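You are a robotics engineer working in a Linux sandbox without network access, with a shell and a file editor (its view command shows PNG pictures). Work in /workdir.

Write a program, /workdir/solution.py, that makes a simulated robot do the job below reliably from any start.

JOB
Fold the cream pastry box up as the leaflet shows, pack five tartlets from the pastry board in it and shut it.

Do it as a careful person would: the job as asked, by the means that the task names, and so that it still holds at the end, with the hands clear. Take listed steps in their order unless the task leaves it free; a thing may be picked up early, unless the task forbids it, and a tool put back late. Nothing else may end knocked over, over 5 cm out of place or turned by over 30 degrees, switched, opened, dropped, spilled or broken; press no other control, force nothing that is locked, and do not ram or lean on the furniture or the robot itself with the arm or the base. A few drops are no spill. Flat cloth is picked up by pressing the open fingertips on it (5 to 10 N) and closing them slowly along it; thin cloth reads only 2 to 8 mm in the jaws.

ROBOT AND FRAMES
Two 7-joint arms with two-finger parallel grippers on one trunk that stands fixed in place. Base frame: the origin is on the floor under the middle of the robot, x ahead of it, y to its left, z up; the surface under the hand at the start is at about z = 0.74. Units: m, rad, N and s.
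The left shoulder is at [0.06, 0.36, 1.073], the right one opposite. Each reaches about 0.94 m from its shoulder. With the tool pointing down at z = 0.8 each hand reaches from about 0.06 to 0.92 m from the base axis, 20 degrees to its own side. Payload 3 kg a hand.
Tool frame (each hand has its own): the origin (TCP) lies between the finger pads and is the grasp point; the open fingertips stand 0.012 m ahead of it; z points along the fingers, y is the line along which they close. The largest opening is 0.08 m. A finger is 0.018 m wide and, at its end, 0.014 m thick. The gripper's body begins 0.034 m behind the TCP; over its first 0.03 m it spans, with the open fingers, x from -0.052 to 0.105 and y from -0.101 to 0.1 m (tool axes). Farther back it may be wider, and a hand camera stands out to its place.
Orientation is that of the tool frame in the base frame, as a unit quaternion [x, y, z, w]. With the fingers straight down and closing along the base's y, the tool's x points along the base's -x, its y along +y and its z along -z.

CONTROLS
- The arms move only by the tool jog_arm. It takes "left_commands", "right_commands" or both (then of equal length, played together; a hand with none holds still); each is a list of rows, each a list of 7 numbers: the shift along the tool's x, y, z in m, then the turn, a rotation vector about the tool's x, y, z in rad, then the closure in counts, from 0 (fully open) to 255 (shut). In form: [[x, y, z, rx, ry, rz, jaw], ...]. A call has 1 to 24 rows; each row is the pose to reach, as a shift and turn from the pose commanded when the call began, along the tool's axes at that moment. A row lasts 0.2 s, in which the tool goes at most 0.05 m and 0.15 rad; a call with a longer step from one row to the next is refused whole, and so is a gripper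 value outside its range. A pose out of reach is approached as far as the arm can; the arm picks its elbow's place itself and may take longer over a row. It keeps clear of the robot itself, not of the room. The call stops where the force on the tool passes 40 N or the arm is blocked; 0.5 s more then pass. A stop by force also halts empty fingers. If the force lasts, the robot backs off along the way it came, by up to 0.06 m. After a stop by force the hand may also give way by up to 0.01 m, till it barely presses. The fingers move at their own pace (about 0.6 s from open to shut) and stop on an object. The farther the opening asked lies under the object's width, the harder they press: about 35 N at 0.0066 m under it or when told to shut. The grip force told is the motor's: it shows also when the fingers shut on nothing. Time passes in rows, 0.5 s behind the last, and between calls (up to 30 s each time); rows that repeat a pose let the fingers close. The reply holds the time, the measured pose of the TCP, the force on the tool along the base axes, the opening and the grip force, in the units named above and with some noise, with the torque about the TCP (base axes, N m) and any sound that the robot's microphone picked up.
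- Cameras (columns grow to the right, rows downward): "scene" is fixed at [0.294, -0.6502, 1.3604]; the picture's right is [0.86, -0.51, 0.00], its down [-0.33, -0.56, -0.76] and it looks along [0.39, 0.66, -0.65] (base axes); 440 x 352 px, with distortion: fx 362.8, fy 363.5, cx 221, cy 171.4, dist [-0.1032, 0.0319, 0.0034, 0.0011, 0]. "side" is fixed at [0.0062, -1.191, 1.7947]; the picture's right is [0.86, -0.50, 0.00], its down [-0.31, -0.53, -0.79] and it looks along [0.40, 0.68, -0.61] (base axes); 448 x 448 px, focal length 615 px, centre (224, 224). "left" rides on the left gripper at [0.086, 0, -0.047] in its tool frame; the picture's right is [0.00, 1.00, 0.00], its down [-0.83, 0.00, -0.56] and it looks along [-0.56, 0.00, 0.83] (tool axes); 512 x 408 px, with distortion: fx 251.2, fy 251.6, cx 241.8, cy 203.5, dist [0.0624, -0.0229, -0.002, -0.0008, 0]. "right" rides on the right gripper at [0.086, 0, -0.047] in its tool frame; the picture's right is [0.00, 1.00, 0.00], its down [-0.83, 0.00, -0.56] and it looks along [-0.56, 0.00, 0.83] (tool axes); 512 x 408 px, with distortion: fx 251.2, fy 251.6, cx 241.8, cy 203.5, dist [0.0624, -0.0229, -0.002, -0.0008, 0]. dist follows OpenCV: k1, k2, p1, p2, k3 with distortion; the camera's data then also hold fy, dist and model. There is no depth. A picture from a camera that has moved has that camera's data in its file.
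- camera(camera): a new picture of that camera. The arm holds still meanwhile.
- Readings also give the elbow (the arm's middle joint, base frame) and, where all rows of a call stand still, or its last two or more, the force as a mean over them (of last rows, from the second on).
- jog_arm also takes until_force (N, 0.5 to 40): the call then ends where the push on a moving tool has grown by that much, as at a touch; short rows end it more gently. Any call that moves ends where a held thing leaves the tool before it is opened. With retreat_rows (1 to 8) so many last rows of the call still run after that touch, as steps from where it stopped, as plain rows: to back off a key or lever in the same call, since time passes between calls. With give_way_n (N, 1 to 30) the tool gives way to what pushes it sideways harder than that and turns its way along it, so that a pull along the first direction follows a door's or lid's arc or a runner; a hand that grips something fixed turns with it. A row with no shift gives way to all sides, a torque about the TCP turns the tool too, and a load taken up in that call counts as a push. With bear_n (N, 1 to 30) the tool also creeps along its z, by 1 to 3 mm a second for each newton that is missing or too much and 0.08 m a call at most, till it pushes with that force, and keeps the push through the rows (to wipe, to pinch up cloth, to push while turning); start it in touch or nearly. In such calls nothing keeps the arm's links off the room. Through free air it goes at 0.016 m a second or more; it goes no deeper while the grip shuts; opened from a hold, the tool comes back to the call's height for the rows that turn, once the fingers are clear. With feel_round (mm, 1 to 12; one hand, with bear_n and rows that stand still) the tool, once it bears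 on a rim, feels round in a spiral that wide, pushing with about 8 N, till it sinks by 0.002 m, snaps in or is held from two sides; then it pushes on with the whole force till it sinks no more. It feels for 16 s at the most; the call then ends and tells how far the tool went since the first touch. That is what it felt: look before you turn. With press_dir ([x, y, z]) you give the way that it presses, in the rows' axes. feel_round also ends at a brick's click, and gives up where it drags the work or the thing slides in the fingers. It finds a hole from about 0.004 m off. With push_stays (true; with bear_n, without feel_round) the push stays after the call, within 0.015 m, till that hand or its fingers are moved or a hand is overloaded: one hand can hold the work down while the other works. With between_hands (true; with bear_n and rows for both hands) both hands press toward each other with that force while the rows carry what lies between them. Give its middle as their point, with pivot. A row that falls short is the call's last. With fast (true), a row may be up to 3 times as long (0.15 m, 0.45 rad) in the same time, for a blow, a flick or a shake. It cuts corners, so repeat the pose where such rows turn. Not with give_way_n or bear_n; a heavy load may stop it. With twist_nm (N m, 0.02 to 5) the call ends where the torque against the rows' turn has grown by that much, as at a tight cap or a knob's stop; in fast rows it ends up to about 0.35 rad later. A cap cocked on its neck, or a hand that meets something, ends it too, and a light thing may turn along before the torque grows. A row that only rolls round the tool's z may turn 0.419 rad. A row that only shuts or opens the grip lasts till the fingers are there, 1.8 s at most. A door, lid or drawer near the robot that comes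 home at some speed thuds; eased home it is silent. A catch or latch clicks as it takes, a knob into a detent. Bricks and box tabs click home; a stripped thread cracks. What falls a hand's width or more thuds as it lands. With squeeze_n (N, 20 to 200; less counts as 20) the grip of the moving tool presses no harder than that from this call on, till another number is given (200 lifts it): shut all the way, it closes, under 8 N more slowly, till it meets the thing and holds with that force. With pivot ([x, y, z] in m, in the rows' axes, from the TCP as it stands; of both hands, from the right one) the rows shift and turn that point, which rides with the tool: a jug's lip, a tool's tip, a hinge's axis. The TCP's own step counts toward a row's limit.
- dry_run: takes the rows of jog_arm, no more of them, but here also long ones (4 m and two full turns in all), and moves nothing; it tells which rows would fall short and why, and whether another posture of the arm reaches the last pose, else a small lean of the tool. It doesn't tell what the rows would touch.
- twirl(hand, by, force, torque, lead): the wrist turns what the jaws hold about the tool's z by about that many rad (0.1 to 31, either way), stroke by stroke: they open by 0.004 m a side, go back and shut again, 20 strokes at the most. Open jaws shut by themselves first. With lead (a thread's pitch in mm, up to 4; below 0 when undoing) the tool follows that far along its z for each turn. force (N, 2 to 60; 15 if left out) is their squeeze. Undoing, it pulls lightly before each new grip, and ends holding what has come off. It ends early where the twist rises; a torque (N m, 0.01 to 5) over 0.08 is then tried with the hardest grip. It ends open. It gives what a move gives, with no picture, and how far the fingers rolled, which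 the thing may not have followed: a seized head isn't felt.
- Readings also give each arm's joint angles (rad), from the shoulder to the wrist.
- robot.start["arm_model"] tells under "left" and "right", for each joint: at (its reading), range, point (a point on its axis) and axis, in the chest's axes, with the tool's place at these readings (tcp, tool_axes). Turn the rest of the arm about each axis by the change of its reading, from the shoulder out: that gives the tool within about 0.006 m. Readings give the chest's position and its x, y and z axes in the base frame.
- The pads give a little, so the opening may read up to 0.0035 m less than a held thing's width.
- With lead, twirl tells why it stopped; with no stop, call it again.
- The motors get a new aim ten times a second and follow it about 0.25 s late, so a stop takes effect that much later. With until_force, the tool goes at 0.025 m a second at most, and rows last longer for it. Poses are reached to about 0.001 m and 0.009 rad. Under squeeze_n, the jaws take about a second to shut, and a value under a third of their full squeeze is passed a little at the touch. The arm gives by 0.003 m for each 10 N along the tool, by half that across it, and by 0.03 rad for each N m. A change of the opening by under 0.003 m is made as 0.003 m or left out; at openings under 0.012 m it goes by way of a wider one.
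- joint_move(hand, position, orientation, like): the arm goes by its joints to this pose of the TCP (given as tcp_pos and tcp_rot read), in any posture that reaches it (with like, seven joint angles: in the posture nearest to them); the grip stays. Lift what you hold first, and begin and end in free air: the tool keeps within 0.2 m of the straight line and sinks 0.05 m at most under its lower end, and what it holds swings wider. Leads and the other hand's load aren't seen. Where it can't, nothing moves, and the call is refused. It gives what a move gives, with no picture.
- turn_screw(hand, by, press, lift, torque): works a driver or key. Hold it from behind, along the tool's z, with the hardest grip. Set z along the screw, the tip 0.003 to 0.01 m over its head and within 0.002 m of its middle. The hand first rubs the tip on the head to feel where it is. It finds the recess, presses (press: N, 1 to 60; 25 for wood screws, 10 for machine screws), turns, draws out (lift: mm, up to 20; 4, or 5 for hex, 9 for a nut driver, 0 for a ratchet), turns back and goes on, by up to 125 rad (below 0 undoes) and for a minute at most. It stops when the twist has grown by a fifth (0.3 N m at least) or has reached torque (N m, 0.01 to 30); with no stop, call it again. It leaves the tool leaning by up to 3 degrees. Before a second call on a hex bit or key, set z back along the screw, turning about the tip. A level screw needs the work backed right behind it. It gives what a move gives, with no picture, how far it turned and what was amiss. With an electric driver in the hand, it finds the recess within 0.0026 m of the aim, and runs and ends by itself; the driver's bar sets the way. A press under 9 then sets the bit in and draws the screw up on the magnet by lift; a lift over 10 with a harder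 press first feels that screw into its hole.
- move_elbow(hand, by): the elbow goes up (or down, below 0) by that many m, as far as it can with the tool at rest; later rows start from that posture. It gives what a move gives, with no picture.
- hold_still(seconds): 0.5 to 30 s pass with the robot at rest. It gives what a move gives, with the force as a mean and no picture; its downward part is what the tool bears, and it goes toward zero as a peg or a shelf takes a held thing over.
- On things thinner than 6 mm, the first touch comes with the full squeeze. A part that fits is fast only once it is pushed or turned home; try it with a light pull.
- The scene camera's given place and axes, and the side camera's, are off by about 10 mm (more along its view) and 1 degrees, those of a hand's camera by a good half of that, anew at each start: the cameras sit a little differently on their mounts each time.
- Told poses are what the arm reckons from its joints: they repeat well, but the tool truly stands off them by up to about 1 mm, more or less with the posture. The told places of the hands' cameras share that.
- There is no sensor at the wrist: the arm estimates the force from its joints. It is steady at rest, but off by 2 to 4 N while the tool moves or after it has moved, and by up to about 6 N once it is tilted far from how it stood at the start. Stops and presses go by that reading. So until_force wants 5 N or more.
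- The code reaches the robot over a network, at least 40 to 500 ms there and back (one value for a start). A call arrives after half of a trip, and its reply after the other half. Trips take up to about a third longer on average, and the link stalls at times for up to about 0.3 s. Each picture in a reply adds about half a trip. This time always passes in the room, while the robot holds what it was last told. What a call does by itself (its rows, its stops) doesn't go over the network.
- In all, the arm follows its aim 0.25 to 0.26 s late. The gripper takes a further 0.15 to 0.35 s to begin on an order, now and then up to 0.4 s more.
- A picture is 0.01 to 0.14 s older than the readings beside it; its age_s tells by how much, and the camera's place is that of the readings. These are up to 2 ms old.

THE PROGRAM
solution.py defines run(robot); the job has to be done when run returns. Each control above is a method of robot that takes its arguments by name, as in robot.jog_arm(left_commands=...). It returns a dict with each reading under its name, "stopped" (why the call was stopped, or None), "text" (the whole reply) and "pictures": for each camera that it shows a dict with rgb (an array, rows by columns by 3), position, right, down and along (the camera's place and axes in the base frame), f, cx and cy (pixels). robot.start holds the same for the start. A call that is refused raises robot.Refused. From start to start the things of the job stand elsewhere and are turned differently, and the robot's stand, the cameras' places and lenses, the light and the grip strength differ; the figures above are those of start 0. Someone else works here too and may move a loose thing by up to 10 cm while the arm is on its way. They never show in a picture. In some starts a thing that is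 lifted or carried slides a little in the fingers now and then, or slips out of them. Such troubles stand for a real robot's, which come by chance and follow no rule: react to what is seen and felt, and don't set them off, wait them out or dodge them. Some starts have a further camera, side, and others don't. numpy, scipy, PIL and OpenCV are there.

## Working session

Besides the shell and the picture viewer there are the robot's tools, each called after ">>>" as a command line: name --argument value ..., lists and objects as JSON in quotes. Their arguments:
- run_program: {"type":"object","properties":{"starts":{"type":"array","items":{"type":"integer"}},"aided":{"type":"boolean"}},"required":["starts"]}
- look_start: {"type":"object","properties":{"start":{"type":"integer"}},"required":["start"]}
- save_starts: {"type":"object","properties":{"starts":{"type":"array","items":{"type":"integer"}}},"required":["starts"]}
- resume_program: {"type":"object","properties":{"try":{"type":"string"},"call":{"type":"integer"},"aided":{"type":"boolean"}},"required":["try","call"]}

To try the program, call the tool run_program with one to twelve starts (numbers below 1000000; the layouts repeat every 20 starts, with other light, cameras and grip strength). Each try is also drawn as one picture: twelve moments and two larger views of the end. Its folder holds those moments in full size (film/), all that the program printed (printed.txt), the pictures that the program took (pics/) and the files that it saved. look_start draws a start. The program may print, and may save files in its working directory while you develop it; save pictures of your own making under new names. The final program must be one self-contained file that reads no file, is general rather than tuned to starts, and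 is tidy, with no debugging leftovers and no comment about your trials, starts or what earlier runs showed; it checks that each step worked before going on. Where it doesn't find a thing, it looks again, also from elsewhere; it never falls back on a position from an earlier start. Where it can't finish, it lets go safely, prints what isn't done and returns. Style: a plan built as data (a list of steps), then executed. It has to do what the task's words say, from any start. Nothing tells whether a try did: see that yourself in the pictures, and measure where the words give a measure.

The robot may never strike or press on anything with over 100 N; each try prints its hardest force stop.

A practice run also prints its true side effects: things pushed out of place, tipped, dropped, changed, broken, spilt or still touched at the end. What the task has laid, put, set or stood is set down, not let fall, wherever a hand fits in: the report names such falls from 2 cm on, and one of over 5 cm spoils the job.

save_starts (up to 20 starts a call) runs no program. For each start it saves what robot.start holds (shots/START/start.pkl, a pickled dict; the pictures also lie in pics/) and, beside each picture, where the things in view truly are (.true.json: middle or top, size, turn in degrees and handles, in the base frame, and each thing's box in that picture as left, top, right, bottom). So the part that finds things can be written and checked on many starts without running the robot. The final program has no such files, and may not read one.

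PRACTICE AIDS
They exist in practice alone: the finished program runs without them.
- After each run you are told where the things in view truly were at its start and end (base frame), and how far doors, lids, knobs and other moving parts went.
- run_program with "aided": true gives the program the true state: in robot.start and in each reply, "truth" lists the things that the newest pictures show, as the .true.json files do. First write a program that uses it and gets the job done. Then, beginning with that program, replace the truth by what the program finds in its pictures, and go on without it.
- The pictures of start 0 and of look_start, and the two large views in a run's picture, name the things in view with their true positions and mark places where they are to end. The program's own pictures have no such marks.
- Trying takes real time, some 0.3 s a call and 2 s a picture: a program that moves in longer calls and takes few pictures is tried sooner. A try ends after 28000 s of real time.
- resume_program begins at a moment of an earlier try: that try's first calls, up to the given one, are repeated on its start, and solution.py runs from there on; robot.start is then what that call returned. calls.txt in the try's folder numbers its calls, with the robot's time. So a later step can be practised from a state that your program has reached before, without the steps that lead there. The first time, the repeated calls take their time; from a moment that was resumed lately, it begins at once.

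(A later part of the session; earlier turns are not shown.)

>>> resume_program --try "050_start0" --call 221 --aided true

```text
start 0: the program ran to its end; ended at 557 s after 26 calls; force stops 0; side effects: tart box lid is still touched; picture: runs/051_start0/film.png
truly, at the start (base frame, m): cream pastry box middle [0.665, -0.058, 0.741], turned 169.0 degrees; tartlet middle [0.637, 0.191, 0.761], turned -83.0 degrees; cream pastry box inside top [0.665, -0.059, 0.743], turned 169.0 degrees; tartlet middle [0.717, 0.164, 0.761], turned -58.0 degrees; tartlet middle [0.557, 0.217, 0.761], turned -108.0 degrees; tartlet middle [0.702, 0.253, 0.761], turned -8.0 degrees; tartlet middle [0.622, 0.28, 0.761], turned -33.0 degrees; cream pastry box back wall middle [0.646, -0.154, 0.741], turned to -0.0 degrees (shut 90.0, open 0.0); cream pastry box right back ear middle [0.528, -0.131, 0.741], turned to 0.0 degrees (shut 90.0, open 0.0); cream pastry box right lid wing middle [0.52, -0.228, 0.741], turned to 0.0 degrees (shut 90.0, open 0.0); cream pastry box lid middle [0.629, -0.246, 0.741], turned to 0.0 degrees (shut 90.0, open 0.0); cream pastry box right side middle [0.546, -0.035, 0.741], turned to 0.0 degrees (shut 90.0, open 0.0); cream pastry box lid flap middle [0.612, -0.333, 0.741], turned to 0.0 degrees (shut 90.0, open 0.0); cream pastry box left back ear middle [0.765, -0.176, 0.741], turned to 0.0 degrees (shut 90.0, open 0.0); cream pastry box left lid wing middle [0.736, -0.269, 0.741], turned to 0.0 degrees (shut 90.0, open 0.0); cream pastry box left side middle [0.783, -0.081, 0.741], turned to 0.0 degrees (shut 90.0, open 0.0)
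truly, at the end (base frame, m): cream pastry box lid middle [0.592, -0.176, 0.848], turned to 39.2 degrees (shut 90.0, open 0.0); cream pastry box lid flap middle [0.592, -0.16, 0.929], turned to 51.8 degrees (shut 90.0, open 0.0); cream pastry box right lid wing middle [0.5, -0.159, 0.851], turned to 89.7 degrees (shut 90.0, open 0.0); cream pastry box left lid wing middle [0.684, -0.157, 0.851], turned to 89.7 degrees (shut 90.0, open 0.0); cream pastry box back wall middle [0.592, -0.162, 0.76], turned to 51.2 degrees (shut 90.0, open 0.0); cream pastry box right back ear middle [0.522, -0.144, 0.766], turned to 90.6 degrees (shut 90.0, open 0.0); cream pastry box right side middle [0.494, -0.074, 0.766], turned to 89.7 degrees (shut 90.0, open 0.0); leaflet middle [0.965, -0.175, 0.873], turned -100.0 degrees
truly, parts that move: cream pastry box back wall turns from 90 (shut) to 0 (open) degrees: -0 at the start, -0 to 90.5 on the way, 51.2 at the end; cream pastry box right back ear turns from 90 (shut) to 0 (open) degrees: 0 at the start, 0 to 90.7 on the way, 90.6 at the end; cream pastry box right lid wing turns from 90 (shut) to 0 (open) degrees: 0 at the start, 0 to 89.8 on the way, 89.7 at the end; cream pastry box lid turns from 90 (shut) to 0 (open) degrees: 0 at the start, 0 to 71.3 on the way, 39.2 at the end; cream pastry box right side turns from 90 (shut) to 0 (open) degrees: 0 at the start, 0 to 89.7 on the way, 89.7 at the end; cream pastry box lid flap turns from 90 (shut) to 0 (open) degrees: 0 at the start, 0 to 89.3 on the way, 51.8 at the end; cream pastry box left back ear turns from 90 (shut) to 0 (open) degrees: 0 at the start, 0 to 90.7 on the way, 90.6 at the end; cream pastry box left lid wing turns from 90 (shut) to 0 (open) degrees: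 0 at the start, 0 to 89.7 on the way, 89.7 at the end
```

```bash
cd /workdir && cat runs/051_start0/log.txt | sed 's/| box.*t0//' | sed -E 's/ ([LR]S|[LR][BF]E|FW|IW|WT)=[0-9]*//g; s/g[0-9.]* //' | cut -c1-150
```

```text
[515.6] on flap l: e[-0.3  0.2  0. ] 0.3 F[-0.9  2.1 -2. ]   BW=90 LLW=90 lid=63 LF=57 RLW=90
[518.6] block r: e[-0.5 -0.7 -0.2] 0.4 F[-0.6 -0.4  0.4]   BW=90 LLW=90 lid=62 LF=60 RLW=90
[519.6] flap63,70 l: e[-0.2  0.7  0.4] 0.2 F[-2.7  2.4  1. ]   BW=90 LLW=90 lid=63 LF=68 RLW=90
[520.7] flap63,80 l: e[0.1 0.7 1. ] 0.5 F[-2.9  3.   2.6]   BW=89 LLW=90 lid=64 LF=75 RLW=90
[521.7] flap63,90 l: e[0.1 1.  1. ] 0.3 F[-0.8  2.3  1.8]   BW=88 LLW=90 lid=65 LF=83 RLW=90
[522.7] flap64,97 l: e[0.4 1.5 0.5] 0.2 F[-1.9  1.8  1.3]   BW=87 LLW=90 lid=68 LF=87 RLW=90
[524.0] flap67,100 l: e[0.1 1.2 1. ] 0.2 F[-0.3  5.6  3.3]   BW=86 LLW=90 lid=71 LF=89 RLW=90
[525.0] flap70,100 l: e[-0.2  0.  -0.5] 0.2 F[-0.7 -0.3  1. ]   BW=75 LLW=90 lid=43 LF=56 RLW=90
[526.2] flap73,100 l: e[-0.2  0.3 -0.3] 0.2 F[-0.7  1.9  1. ]   BW=74 LLW=90 lid=44 LF=53 RLW=90
[527.2] flap75,100 l: e[-0.1  0.2 -0.7] 0.2 F[-0.8  0.8  0. ]   BW=74 LLW=90 lid=44 LF=53 RLW=90
[528.3] flap77,98 l: e[-0.4 -0.5  2.9] 0.1 F[-2.1 -1.2  5.8]   BW=74 LLW=90 lid=44 LF=53 RLW=90
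[529.1] free l: e[-0.4  0.1  1.7] 0.2 F[-1.2 -0.3  4. ]   BW=74 LLW=90 lid=44 LF=53 RLW=90
[530.0] free l: e[-0.5  0.2  0.6] 0.2 F[-0.6  0.8  3.2]   BW=71 LLW=90 lid=44 LF=53 RLW=90
[531.0] free l: e[-0.1  0.6 -0.8] 0.3 F[-0.4 -0.9  0.2]   BW=69 LLW=90 lid=44 LF=53 RLW=90
[532.6] free l: e[-0.5  0.1 -0.4] 0.2 F[-0.2  2.3  0. ]   BW=69 LLW=90 lid=45 LF=53 RLW=90
[535.4] press100 l: e[-0.2  0.3  0. ] 0.3 F[-0.2  0.6  0.1]   BW=67 LLW=90 lid=44 LF=52 RLW=90
[537.2] press75 l: e[-0.5  0.3  0. ] 0.2 F[0.3 0.2 0.5]   BW=67 LLW=90 lid=45 LF=52 RLW=90
[538.5] press62 l: e[-1.   0.6 -0.5] 0.2 F[1.6 2.4 2.1]   BW=67 LLW=90 lid=45 LF=52 RLW=90
[539.5] press54 l: e[-0.9  0.4 -0.9] 0.2 F[-0.7  2.2  0.1]   BW=67 LLW=90 lid=45 LF=52 RLW=90
[540.3] press51 l: e[-0.6  0.5 -0.5] 0.2 F[0.4 0.2 0.5]   BW=67 LLW=90 lid=45 LF=52 RLW=90
[541.2] press49 l: e[-0.6  0.5  0. ] 0.2 F[-1.2  0.2 -0.6]   BW=67 LLW=90 lid=45 LF=52 RLW=90
[545.8] still  L [-1.27, 0.2, -0.77] R [-0.23, 0.85, 2.41] box [0.591, -0.073, 0.741] -179.0 t0 BW=67 LLW=90 lid=45 LF=52 RLW=90
[548.2] off l: e[-0.2  0.4 -0.7] 0.2 F[-0.7  0.  -1.1] r: e[-0.4  0.1 -0.5] 0.3 F[-1.2  2.4 -0.2] g80.0   BW=51 LLW=90 lid=39 LF=52 RLW=90
[556.9] still  L [-0.85, 0.07, -1.03] R [-1.5, 2.42, -0.19] box [0.591, -0.073, 0.741] -179.0 t0 BW=51 LLW=90 lid=39 LF=52 RLW=90
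```

```bash
cd /workdir && cat lib0.py && cat ops.py
```

```text
import numpy as np, json, time
from scipy.spatial.transform import Rotation as Rot
from PIL import Image
np.set_printoptions(suppress=True,linewidth=160)
HANDS=('left','right')
def log(*a):
    with open('log.txt','a') as f: print(*a,file=f)
def unit(v):
    v=np.array(v,float); return v/np.linalg.norm(v)
def frame(z,y=None,x=None):
    z=unit(z)
    if y is not None:
        x=unit(np.cross(y,z))
    else:
        x=np.array(x,float); x=unit(x-z*(x@z))
    return np.column_stack([x,np.cross(z,x),z])
def rz(d): return Rot.from_euler('z',d,degrees=True).as_matrix()
def ry(d): return Rot.from_euler('y',d,degrees=True).as_matrix()
def rx(d): return Rot.from_euler('x',d,degrees=True).as_matrix()
def jawof(gap): return float(np.clip(255*(1-gap/0.08),0,255))
CAMP=np.array([0.086,0,-0.047]); CAMR=np.array([[0,1,0],[-0.828,0,-0.561],[-0.561,0,0.828]]).T
def campose(pos,target,right):
    z=unit(np.array(target)-pos); x=np.array(right,float); x=unit(x-z*(x@z)); C=np.column_stack([x,np.cross(z,x),z])
    R=Rot.from_matrix(C@CAMR.T).as_matrix()
    return np.array(pos)-R@CAMP,R
class Arms:
    def __init__(s,robot):
        s.r=robot; s.last=robot.start; s.p={}; s.R={}; s.jaw={}; s.parts={}; s.n=0
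        for h in HANDS:
            s.sync(h); s.jaw[h]=jawof(robot.start[h+'_finger_gap'])
        s.note(robot.start)
        if STATE and abs(STATE['t']-robot.start['time_s'])<0.11:
            for h in HANDS: s.p[h]=np.array(STATE['p'][h]); s.R[h]=np.array(STATE['R'][h]); s.jaw[h]=STATE['jaw'][h]
            log('state restored')
    def keep(s):
        with open('state.txt','a') as f: print(json.dumps(dict(t=s.last['time_s'],p={h:s.p[h].tolist() for h in HANDS},R={h:s.R[h].tolist() for h in HANDS},jaw=s.jaw,q={h:s.last[h+'_joint angles'] for h in HANDS})),file=f)
    def note(s,r):
        s.fresh=[]
        for t in r.get('truth') or []:
            n=t['name'].replace('cream pastry box','').strip() or 'box'
            s.parts[n]=t; s.fresh.append(n)
    def angles(s):
        b=s.parts['box']
        sh=lambda n:''.join(w[0] for w in n.split()).upper() if ' ' in n else n
        return f"box {b['centre']} {b['yaw']} t{b['tilt']} "+' '.join(f"{sh(n)}={s.parts[n]['now']:.0f}" for n in sorted(s.fresh) if abs(s.parts[n].get('now',0))>0.6)
    def sync(s,h):
        s.p[h]=np.array(s.last[h+'_tcp_pos']); s.R[h]=Rot.from_quat(s.last[h+'_tcp_rot']).as_matrix()
    def cam(s,c):
        r=s.r.camera(camera=c); s.note(r); return r['pictures'][c]
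    def play(s,paths,tag='',depth=0,**kw):
        """paths: hand -> list of (p,R,jaw)"""
        n=max(len(v) for v in paths.values())
        paths={h:list(v)+[v[-1]]*(n-len(v)) for h,v in paths.items()}
        for k in range(0,n,24):
            args={h+'_commands':[[float(a) for a in (*(s.R[h].T@(q-s.p[h])),*Rot.from_matrix(s.R[h].T@Q).as_rotvec(),j)] for q,Q,j in v[k:k+24]] for h,v in paths.items()}
            s.last=s.r.jog_arm(**args,**kw); s.note(s.last); s.n+=1
            for h,v in paths.items(): s.p[h],s.R[h],s.jaw[h]=v[k:k+24][-1]
            extra=[l for l in s.last['text'].split('\n') if not l.startswith(('time_s','left_','right_','chest','left joints','right joints'))]
            msg=f"[{s.last['time_s']:.1f}] {tag} "
            for h in paths:
                e=(np.array(s.last[h+'_tcp_pos'])-s.p[h])*1000
                er=np.degrees(Rot.from_matrix(s.R[h].T@Rot.from_quat(s.last[h+'_tcp_rot']).as_matrix()).magnitude())
                msg+=f"{h[0]}: e{np.round(e,1)} {er:.1f} F{np.array(s.last[h+'_ft_force'])} g{s.last[h+'_finger_gap']*1000:.1f} "
            log(msg,'|',s.angles() if s.fresh else '',*[e.split(';')[0] for e in extra if 'so far' not in e])
            if s.last['stopped'] or any('short' in l or 'reach' in l for l in extra):
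                for h in paths: s.sync(h)
                s.keep()
                if 'left the tool' in (s.last['stopped'] or '') and depth<4: return s.play({h:s.line(h,[v[-1]]*2,0.005) for h,v in paths.items()},tag+'+',depth+1,**kw)
                if not kw.get('until_force'): raise SystemExit
                break
            s.keep()
        return s.last
    def line(s,h,way,step=0.04,rstep=0.14):
        out=[]; p0,R0,j0=s.p[h],s.R[h],s.jaw[h]
        for w in way:
            p=np.array(w[0],float); R=R0 if len(w)<2 or w[1] is None else w[1]; j=j0 if len(w)<3 else w[2]
            rv=Rot.from_matrix(R0.T@R).as_rotvec()
            n=int(max(1,np.ceil(np.linalg.norm(p-p0)/step),np.ceil(np.linalg.norm(rv)/rstep)))
            out+=[(p0+(p-p0)*i/n,R0@Rot.from_rotvec(rv*i/n).as_matrix(),j) for i in range(1,n+1)]
            p0,R0,j0=p,R,j
        return out
    def go(s,h,p,R=None,jaw=None,step=0.04,tag='',**kw):
        return s.play({h:s.line(h,[(p,R,s.jaw[h] if jaw is None else jaw)],step)},tag,**kw)
    def via(s,h,way,step=0.04,tag='',**kw):
        return s.play({h:s.line(h,way,step)},tag,**kw)
    def still(s,t=0.6,tag=''):
        r=s.r.hold_still(seconds=t); s.note(r); s.last=r; s.keep()
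        log(f"[{r['time_s']:.1f}] still {tag}",'L',r.get('left_mean force'),'R',r.get('right_mean force'),s.angles() if s.fresh else '')
        return r
FLAT={'box':(0,0),'right side':(96.5,0),'left side':(-96.5,0),'back wall':(0,74),'front wall':(0,-74),'lid':(0,122),'wall top':(0,-122),'inner wall':(0,-129),'lid flap':(0,260)}
def boxpose(A):
    """least-squares pose from the true pivots that lie on the table"""
    P=[];Q=[]
    for n,q in FLAT.items():
        if n not in A.fresh: continue
        t=A.parts[n]; p=t.get('pivot',t['centre'])
        if p[2]<0.7435: P.append(p[:2]);Q.append(np.array(q)/1000)
    P=np.array(P);Q=np.array(Q);b=A.parts['box']
    yaw=b['yaw']
    if len(P)>3:
        p=P-P.mean(0);q=Q-Q.mean(0)
        y=np.degrees(np.arctan2((q[:,0]*p[:,1]-q[:,1]*p[:,0]).sum(),(p*q).sum()))
        yaw+=np.clip((y-yaw+180)%360-180,-0.5,0.5)
    B=rz(yaw); o=P.mean(0)-B[:2,:2]@Q.mean(0)
    return np.array([*o,0.74]),B
Z=np.array([0,0,1.])
def snap(robot,fn):
    if type(robot).__name__=='Sim': robot.save('tmp/'+fn+'.pkl')
X=np.array([1.,0,0]); Y=np.array([0,1.,0])
cosd=lambda a:np.cos(np.radians(a)); sind=lambda a:np.sin(np.radians(a))
TIP,HALF=12.0,8.5
PARK={'right':((0.62,-0.42,0.92),[-1.25,0.65,1.22,2.11,-0.78,0.94,-1.16]),'left':((0.60,0.06,0.92),[-0.19,0.52,0.75,1.93,-0.46,0.87,-0.77])}
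class Job:
    def __init__(s,robot):
        s.A=Arms(robot); s.look()
    def look(s):
< truncated lines 167-251 >
...op=72,over=sx>0); s.dwell(3)
            A.via(h:='right',[(A.p[h]+s.B@X*sx*0.03,),(A.p[h]+s.B@X*sx*0.03+Z*0.03,)],step=0.012,tag='release')
        s.move(right=s.pose((0,60,120),X,Y,80,20)); s.lift('left'); s.look(); s.hold('left',(0,-108),X,-Y,80,20,10)
        for sx in (-1,1): s.push_panel('right',(96.5*sx,-20),X*sx,Y,48,36,139,20)
    def ear(s,h,sx,sy,end=154,lean=0,z=18):
        """the outer finger sweeps the ear round; then the jaws press it toward its side wall"""
        A=s.A; u=X*sx; side=Y*sy
        at=lambda x,y,gap=60,pad=1,z=z:s.pose((sx*x,sy*y,z),u,side,gap,lean,0,pad=pad)
        corner=lambda f,r:(98-r*sind(f)+1.5*cosd(f),79.7+r*cosd(f)+1.5*sind(f))
        sweep=lambda f:at(*corner(f,42+6*f/90)) if f<=90 else at(*np.add(corner(f,34),(-14,0)))
        def press(f,room):
            x,y=corner(f,np.interp(f,(90,135),(32,41))); x+=min(1.5,room/4-1.5)
            return at(x,y,98-x+room,-1)
        s.look(); s.move('to ear',**{h:at(114,121.7,z=40)})
        A.via(h,[at(114,121.7)]+[sweep(f) for f in(*range(0,91,15),105,120,132)],step=0.009,tag='ear sweep'); s.dwell(1.5)
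        A.via(h,[at(52,85),at(45,112),at(66,122,54,-1),at(66,100,54,-1)],step=0.025,tag='change')
        A.via(h,[press(*v) for v in((90,22),(105,20),(120,17),(135,12),(145,6),(end,0),(end,0))],step=0.009,tag='ear press'); s.dwell(6)
        A.via(h,[press(*v) for v in((145,8),(130,14),(110,20),(90,22),(78,22))]+[(press(78,22)[0]+Z*0.055,)],step=0.015,tag='ear off')
    def yaw(s): return np.degrees(np.arctan2(s.B[1,0],s.B[0,0]))%360
    def drag(s,d):
        A=s.A; h='right'; d=np.array([*d,0.]); b=s.B.T
        s.hold(h,(b@(-d*1000*0.12))[:2],b@X,b@-Y,80,20,press=4)
        A.play({h:A.line(h,[(A.p[h]+d/0.82,)],0.006)},'drag')
        s.lift(h); s.look()
    def swing(s,a):
        A=s.A; h='right'; sx=np.sign(a); u=X*sx
        at=lambda r,z:s.pose((sx*r,215,z),u,Y,80,10,-2.5,pad=1)
        s.move('to swing',**{h:at(141,10)})
        A.via(h,[at(140,4),at(139,1.3),at(132,1.3)],step=0.003,tag='in')
        c=s.o+s.B@np.array([0,-0.04,0]); p,R=A.p[h],A.R[h]
        A.play({h:[(c+rz(t)@(p-c),rz(t)@R,0) for t in np.linspace(0,a,int(abs(a)/2)+2)[1:]]},'swing')
        A.via(h,[(A.p[h]+rz(a)@s.B@u*0.005,),(A.p[h]+rz(a)@s.B@u*0.005+Z*0.02,)],step=0.01,tag='off'); s.look()
    def place(s,goal=(0.60,-0.205)):
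        for k in range(8):
            d=np.array(goal)-s.o[:2]; a=180-s.yaw(); n=np.linalg.norm(d); log('place',d,a)
            if n>(0.012 if abs(a)<3 else 0.03): s.drag(d*min(1,0.16/n))
            elif abs(a)>=3: s.swing(np.clip(a,-35,35))
            else: break
        s.move(right=s.park('right'))
    def pinch(s,h,sx,y,side,lean=15,r=27,ang=78):
        """take a side wall; at(ang, up, gap) is the hold with the wall at that angle and its foot lifted by up"""
        A=s.A; s.look(); at=lambda ang,up=0,g=0,r=r:s.pose((sx*(96.5+r*cosd(ang)-up*up/386),y,1.5+r*sind(ang)+up),X*sx,side,g,lean,ang-90)
        s.move('to pinch',**{h:at(ang,0,44,70)})
        A.via(h,[at(ang,0,44)],step=0.015,tag='down'); A.play({h:[at(ang,0,g) for g in(30,20,12,0,0,0)]},'pinch')
        return at
    def front_up(s,shift=0.07):
        A=s.A; h='left'; grip=s.pinch('right',-1,45,Y,20); up=50
        at=lambda y,z,l=22:s.pose((-62,y-8.7*cosd(l),z-17*sind(l)),X,-Y,12,l)
        A.play({'right':[grip(78+12*k/6,up*k/6) for k in range(1,7)],h:s.route(h,at(-188,60))},'tip up')
        A.via(h,[at(-186,26),at(-170.5,26)],step=0.01,tag='under')
        A.play({'right':[grip(90-16*k/8,up*(1-k/8)) for k in range(1,9)],h:[at(-170.5+13*(k/8)**1.6,26+k/2) for k in range(1,9)]},'lower')
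        r=lambda t:89-t/18
        for ts in((24,28,32,36),(42,48,56,64),(72,80,86)):
            A.via(h,[at(-74-(r(t)*cosd(t)+1.5*sind(t)),1.5+r(t)*sind(t)) for t in ts],step=0.012,tag='wall up')
        s.dwell(3)
        A.via(h,[at(-125,72),at(-170,72),at(-175,110)],step=0.012,tag='release')
        s.o=s.o-s.B@Y*shift
        A.play({'right':A.line('right',[grip(74)],0.012),h:A.line(h,[at(-175,110)],0.012)},'shift')
        return grip
    def chain(s,f,w,i,r):
        """point on the outer face, r along the inner wall, and its direction"""
        p=np.array([-74,1.5])
        for L,a in((48,f),(7,f+w),(r,f+w+i)): p=p+L*np.array([-cosd(a),sind(a)])
        return p-1.5*np.array([sind(a),cosd(a)]),a
    def tuck(s,grip,x=53,dy=0,dz=0,rep=lambda t:0):
        A=s.A; h='left'; s.o=s.o+0*Z
        at=lambda y,z,gap,t=0:s.pose((x,y+dy,z+dz),Y,X,gap,0,t,pad=1)
        def back(y,z,t,gap=12): return at(y-14*cosd(t),z-14*sind(t),gap,t)
        s.move('to tuck',left=back(-168,48,22))
        A.via(h,[back(-155,50,22),back(-140,62,22),back(-125,74,22),back(-108,84,22)],step=0.008,tag='raise'); rep('raise')
        A.play({'right':A.line('right',[grip(90)],0.01),h:[back(-108+3*k,84+k,22) for k in range(1,4)]},'side'); rep('side')
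        for f,w,t in((90,0,22),(90,20,18),(90,40,12),(90,60,6),(90,80,0)):
            p,a=s.chain(f,w,0,36); A.via(h,[back(*p,t,12+max(0,w-20)/2)],step=0.006,tag=f'roll{w}'); rep(w)
        for i in(10,25,40,55):
            p,a=s.chain(90,90,i,36); y=p[0]-(6 if i<20 else 0); A.via(h,[at(y,p[1],y+76.5)]*2,step=0.005,tag=f'down{i}'); rep(90+i)
    def squeeze(s,x=53,dy=0,dz=0,rep=lambda t:0,way=((-49,12,27),(-52,8,24),(-57,8,19),(-62,9,13),(-66,10,8),(-70.5,10,0),(-70.5,10,0),(-66.5,9,8),(-65.5,8,10),(-64,8,13),(-56,10,29))):
        A=s.A; h='left'
        at=lambda y,z,gap,t=0:s.pose((x,y+dy,z+dz),Y,X,gap,0,t,pad=1)
        for w in way: A.via(h,[at(*w)]*2,step=0.004,tag=f'squeeze{w}'); rep(w)
        A.via(h,[at(-56,80,29)],step=0.02,tag='up'); rep('up')
    def turned(s,g,c,axis,a,d=(0,0,0)):
        """pose g turned by a degrees about the box-frame axis through c, then shifted by d"""
        T=Rot.from_rotvec(s.B@axis*np.radians(a)).as_matrix(); c=s.o+s.B@np.array(c)/1000
        return c+T@(g[0]-c)+s.B@np.array(d)/1000,T@g[1],g[2]
    def side_grip(s,gap=0,z=24,lean=30): return s.pose((96.5,-33,z),X,-Y,gap,lean)
    def take_side(s):
        A=s.A; s.look(); s.move(left=s.side_grip(36,72)); A.via('left',[s.side_grip(36)]+[s.side_grip(g) for g in(20,12,0,0,0)],step=0.015,tag='take')
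    def free_side(s):
        s.A.via('left',[s.side_grip(24,22)]*4+[s.pose((96.5,y,z),X,-Y,24,30) for y,z in((-52,60),(-80,70),(-190,110))],step=0.02,tag='let go')
    def carry(s,goal,yaw=180):
        A=s.A; A.go('left',A.p['left']+Z*0.004,tag='up'); s.o=np.array([*goal,s.o[2]]); s.B=rz(yaw)
        A.via('left',[s.side_grip(0,28),s.side_grip()],step=0.012,tag='carry')
    def behind(s,y,z,lean=28,x=0):
        """the front corner of the open fingertips at (y, z)"""
        return s.pose((x,y+8.7*cosd(lean),z-17*max(0,sind(lean))),X,Y,80,lean)
    def on_lid(s,b,k,r,off=1.5):
        """point of the outer face r along the lid, with the back wall at b and the lid crease at k"""
        return np.array([74+48*cosd(b)+r*cosd(b+k)+off*sind(b+k),1.5+48*sind(b)+r*sind(b+k)-off*cosd(b+k)])
    def lid_up(s,L,k0=0,top=40):
        A=s.A; h='right'; f=np.array([sind(28),cosd(28)])
        tip=lambda a:s.turned(s.side_grip(),(0,-75.5,0),X,a)
        edge=lambda b,e:s.behind(*(s.on_lid(b,k0,L)-f*e))
        y,z=s.on_lid(9-k0*0.75,k0,L)-f*24
        A.play({'left':[tip(a) for a in np.linspace(0,9,5)],h:s.route(h,s.behind(y+35,40))},'tip')
        A.via(h,[s.behind(y+30,z),s.behind(y,z)],step=0.008,tag='under')
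        A.play({'left':[tip(a) for a in np.linspace(8,0,9)]+[s.side_grip(0,22),s.side_grip(0,20)]},'catch')
        A.via(h,[edge(b-k0*0.75,24-(b-9)/5) for b in range(12,63,5)],step=0.02,tag='lid up')
        A.via(h,[s.behind(*s.on_lid(b-k0*0.75,k0,L-14)) for b in range(66,91,6)],step=0.02,tag='lid up')
        A.via(h,[s.behind(*s.on_lid(90,k,L-14)) for k in np.linspace(max(k0,8),top,6)],step=0.02,tag='lid over')
    def lid_back(s):
        A=s.A; h='right'; s.dwell(2)
        front=lambda b,k,r=160:s.behind(*(s.on_lid(b,k,r,-1.5)-(17,0)),0)
        A.via(h,[s.behind(*s.on_lid(b,k,164)) for b,k in((90,25),(75,20),(55,18),(40,18))]+[s.behind(225,240,0),s.behind(90,255,0),front(62,22)],step=0.035,tag='round')
        A.via(h,[front(b,k) for b,k in((52,18),(42,15),(32,12),(22,9),(12,6),(4,4),(0,2),(0,0.5))],step=0.03,tag='lid back'); s.dwell(3)
        A.via(h,[front(b,k) for b,k in((0,6),(6,14),(10,24))],step=0.03,tag='off')
    def hold_lid(s,x,y,z): return s.pose((x,y,z),X,-Y,80,22)
    def wing(s,sx,end=162):
        A=s.A; h='right'; u=X*sx; L=40; r=31; hold=lambda z:s.hold_lid(-24*sx,156,z)
        at=lambda r,z,t=0,l=12:s.pose((sx*(92+r),226,z),u,Y,80,l,t,pad=1)
        lean=lambda t:24*np.clip((85-t)/50,0,1)
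        arc=lambda t:at(L*cosd(t)+1.5*sind(t)-8*sind(lean(t))-lean(t)/10,1.5+L*sind(t)-8*cosd(lean(t)),-lean(t)) if t<=90 else at(r*cosd(t)+1.5*sind(t),1.5+r*sind(t)-1.5*cosd(t))
        s.move('to wing',left=hold(40),right=at(L+18,30,-24)); A.via(h,[at(L+10,8,-24),arc(19)],step=0.008,tag='under')
        A.play({'left':A.line('left',[hold(19)],0.008)+[hold(z) for z in range(16,-3,-3)]},'catch')
        A.via(h,[arc(t) for t in range(25,91,5)],step=0.008,tag='wing up')
        A.via(h,[arc(t) for t in np.linspace(98,end,9)],step=0.008,tag='wing over'); s.dwell(6)
        A.via(h,[at(r*cosd(end)+8,r*sind(end)+10),at(4,L+2),at(22,L+14)],step=0.012,tag='off')
        A.via('left',[hold(40)],step=0.008,tag='lift')
    def flap(s,end=100):
        A=s.A; h='right'; L=40; r=31; hold=lambda z:s.hold_lid(20,176,z)
        at=lambda r,z,l=24:s.pose((-20,260+r+8.7*cosd(l),z-17*sind(l)),X,Y,12,l)
        arc=lambda t:at(L*cosd(t)+1.5*sind(t)-4-np.clip(80-t,0,45)/12,1.5+L*sind(t)-9) if t<=66 else at(r*cosd(t)+1.5*sind(t),1.5+r*sind(t)-1.5*cosd(t))
        s.move('to flap',left=hold(45),right=at(L+14,50)); A.via(h,[at(L+12,13),arc(30)],step=0.008,tag='under')
        A.play({'left':A.line('left',[hold(22)],0.008)+[hold(z) for z in range(19,-3,-3)]},'catch')
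        A.via(h,[arc(t) for t in np.linspace(36,end,12)],step=0.008,tag='flap up'); s.dwell(4)
        A.via(h,[at(25,35),at(35,60)],step=0.012,tag='off')
        A.via('left',[hold(45)],step=0.008,tag='lift')
    def on_flap(s,k,f,d):
        """point of the flap's outer face d from its crease, with the lid crease at k and the flap at f"""
        a=90+k+f
        return s.on_lid(90,k,138,0)+d*np.array([cosd(a),sind(a)])+1.5*np.array([sind(a),-cosd(a)])
    def wall_top(s,z,y=0,l=48): return s.pose((0,y-70.5+8.7*cosd(l),z),X,-Y,80,l)
    def close_lid(s,k0=7):
        A=s.A; h='right'; s.look(); f=np.array([sind(32),cosd(32)]); x=-18
        edge=lambda b,e:s.behind(*(s.on_lid(b-k0*0.75,k0,139.5)-f*e),32,x)
        at=lambda k,r:s.behind(*(s.on_lid(90,k,r)+(0,np.clip((k-62)/3.6,0,7.8))),28,x)
        s.move('to lid',left=s.wall_top(60),right=s.behind(325,60,32,x)); A.via('left',[s.wall_top(44)],step=0.003,tag='hold')
        A.via(h,[s.behind(320,16,32,x),edge(9,14)],step=0.01,tag='under')
        A.via(h,[edge(b,16-(b-9)/12) for b in range(13,59,5)]+[s.behind(*s.on_lid(b-k0*0.75,k0,124),30,x) for b in range(66,91,6)],step=0.02,tag='lid up')
        A.via(h,[at(k,r) for k,r in((10,118),(17,115),(24,114),(30,114),(34,116),(38,117),(42,118))],step=0.012,tag='lid over')
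        A.via('left',[s.wall_top(54),s.wall_top(58,-20),s.wall_top(75,-80)],step=0.012,tag='leave')
        A.via(h,[at(k,r) for k,r in((46,118),(50,118),(56,116),(61,114),(64,112))],step=0.006,tag='wings in')
    def tuck_flap(s,f0=52,d=22,end=100,bite=30,dy=0,dz=0,deep=77):
        A=s.A; h='left'; s.look()
        at=lambda p,l:s.pose((18,p[0]-8.7*cosd(l)+dy,p[1]-17*max(0,sind(l))+dz),X,-Y,80,l)
        lean=lambda k,f:np.clip(k+f-90-bite,0,45)
        on=lambda k,f:at(s.on_flap(k,f,d),lean(k,f))
        A.via(h,[at(s.on_flap(63,f0,d)+(-40,25),10),at(s.on_flap(63,f0,d)+(-6,10),0),on(63,f0+8)],step=0.012,tag='on flap')
        A.via('right',[s.behind(40,125,20,-18),s.behind(95,80,15),s.behind(88,36,15),s.behind(76,36,15)],step=0.02,tag='block')
        for k,f in((63,70),(63,80),(63,90),(64,97),(67,end),(70,end),(73,end),(75,end),(deep,end-2)): A.via(h,[on(k,f)],step=0.004,tag=f'flap{k},{f}')
        p=s.on_flap(deep,end-2,d); l=lean(deep,end)
        for w in((-63,p[1]+1),(-68,p[1]+2),(-80,p[1]+10),(-80,105)): A.via(h,[at(w,l)],step=0.008,tag='free')
        for z in(100,75,62,54,51,49): A.via(h,[s.pose((0,-48,z),X,-Y,80,15)],step=0.005,tag=f'press{z}')
        s.dwell(4)
        A.play({h:A.line(h,[s.pose((0,-48,110),X,-Y,80,15)],0.01),'right':A.line('right',[s.behind(95,38,15),s.behind(110,110,15)],0.012)},'off'); s.dwell(8)
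    def shut(s): s.close_lid(); s.tuck_flap()
    def ears(s):
        s.ear('right',1,1); s.ear('right',-1,1)
        s.move(left=s.pose((0,-150,120),X,-Y,80,0),right=s.pose((0,135,120),X,Y,80,10)); s.look()
        s.hold('right',(0,110),X,Y,80,15,press=7)
        s.ear('left',1,-1,152); s.ear('left',-1,-1,152,lean=8)
        s.lift('right'); s.move(right=s.pose((0,36,100),X,Y,80,2),left=s.pose((0,-160,120),X,-Y,80,0))
    def click(s):
        A=s.A; at=lambda g,r:s.pose((-96.5,45,1.5+r),-X,Y,g,20,0)
        A.via('right',[at(30,27)]*3+[at(30,80),s.pose((-60,200,120),X,Y,80,10)],step=0.02,tag='let go'); s.look()
        at=lambda z:s.pose((0,-69,z),X,-Y,80,0)
        s.move(left=at(58)); A.via('left',[at(42)],step=0.002,tag='press'); A.via('left',[at(60),at(100)],step=0.01,tag='off')
    def tray(s): grip=s.front_up(); s.tuck(grip); s.squeeze(); s.click()
    def lid(s):
        s.take_side(); s.carry((0.59,-0.10)); s.lid_up(178); s.lid_back(); s.free_side()
        for sx in(-1,1): s.look(); s.wing(sx)
        s.look(); s.flap()

    def tartlets(s):
        T=[np.array(t['centre']) for t in s.A.r.camera(camera='left')['truth']+s.A.r.camera(camera='side')['truth'] if t['name']=='tartlet']
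        return sorted([t for t in T if t[2]>0.757],key=lambda t:np.linalg.norm(t[:2]-(0.06,0.36)))
    def pack(s):
        A=s.A; h='left'; s.look(); Rv=frame(-Z,x=[0,1,0])
        s.move(left=(np.array([0.60,0.18,0.93]),Rv,0),right=s.behind(340,110,20))
        for x,y in((41,37),(-41,37),(41,-33),(-41,-33),(0,2)):
            t=s.tartlets()[0]; v=np.array([*(t[:2]-(0.06,0.36)),0]); n=np.linalg.norm(v); v/=n; lean=np.clip((n-0.78)/0.003,0,30)
            R=frame(-Z*cosd(lean)+v*sind(lean),x=v) if lean else Rv
            p=np.array([*t[:2],0.752+0.017+0.005*sind(lean)]); j=lambda g:jawof(g/1000)
            s.move('to tartlet',left=(p+Z*0.03,R,j(66))); A.via(h,[(p,R,j(66))],step=0.015,tag='down')
            A.play({h:[(p,R,j(g)) for g in(54,49,45,45,45)]},'grip'); log('grip force',A.last['left_gripper_force'])
            q,Q,_=s.pose((x,y,3+5+1+25*sind(lean)),X,-Y,45) if x else s.pose((x,y,9+25*sind(lean)),Y,X,45)
            s.move('to box',left=(q+Z*0.05,Q,j(45))); A.via(h,[(q+Z*0.01,),(q+Z*0.003,),(q,)],step=0.012,tag='lower')
            A.via(h,[(q,Q,j(52))]*4+[(q+Z*0.02,),(q+Z*0.11,)],step=0.025,tag='let go')
            s.look()
        log([t['centre'] for t in s.A.r.camera(camera='left')['truth'] if t['name']=='tartlet'])
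```

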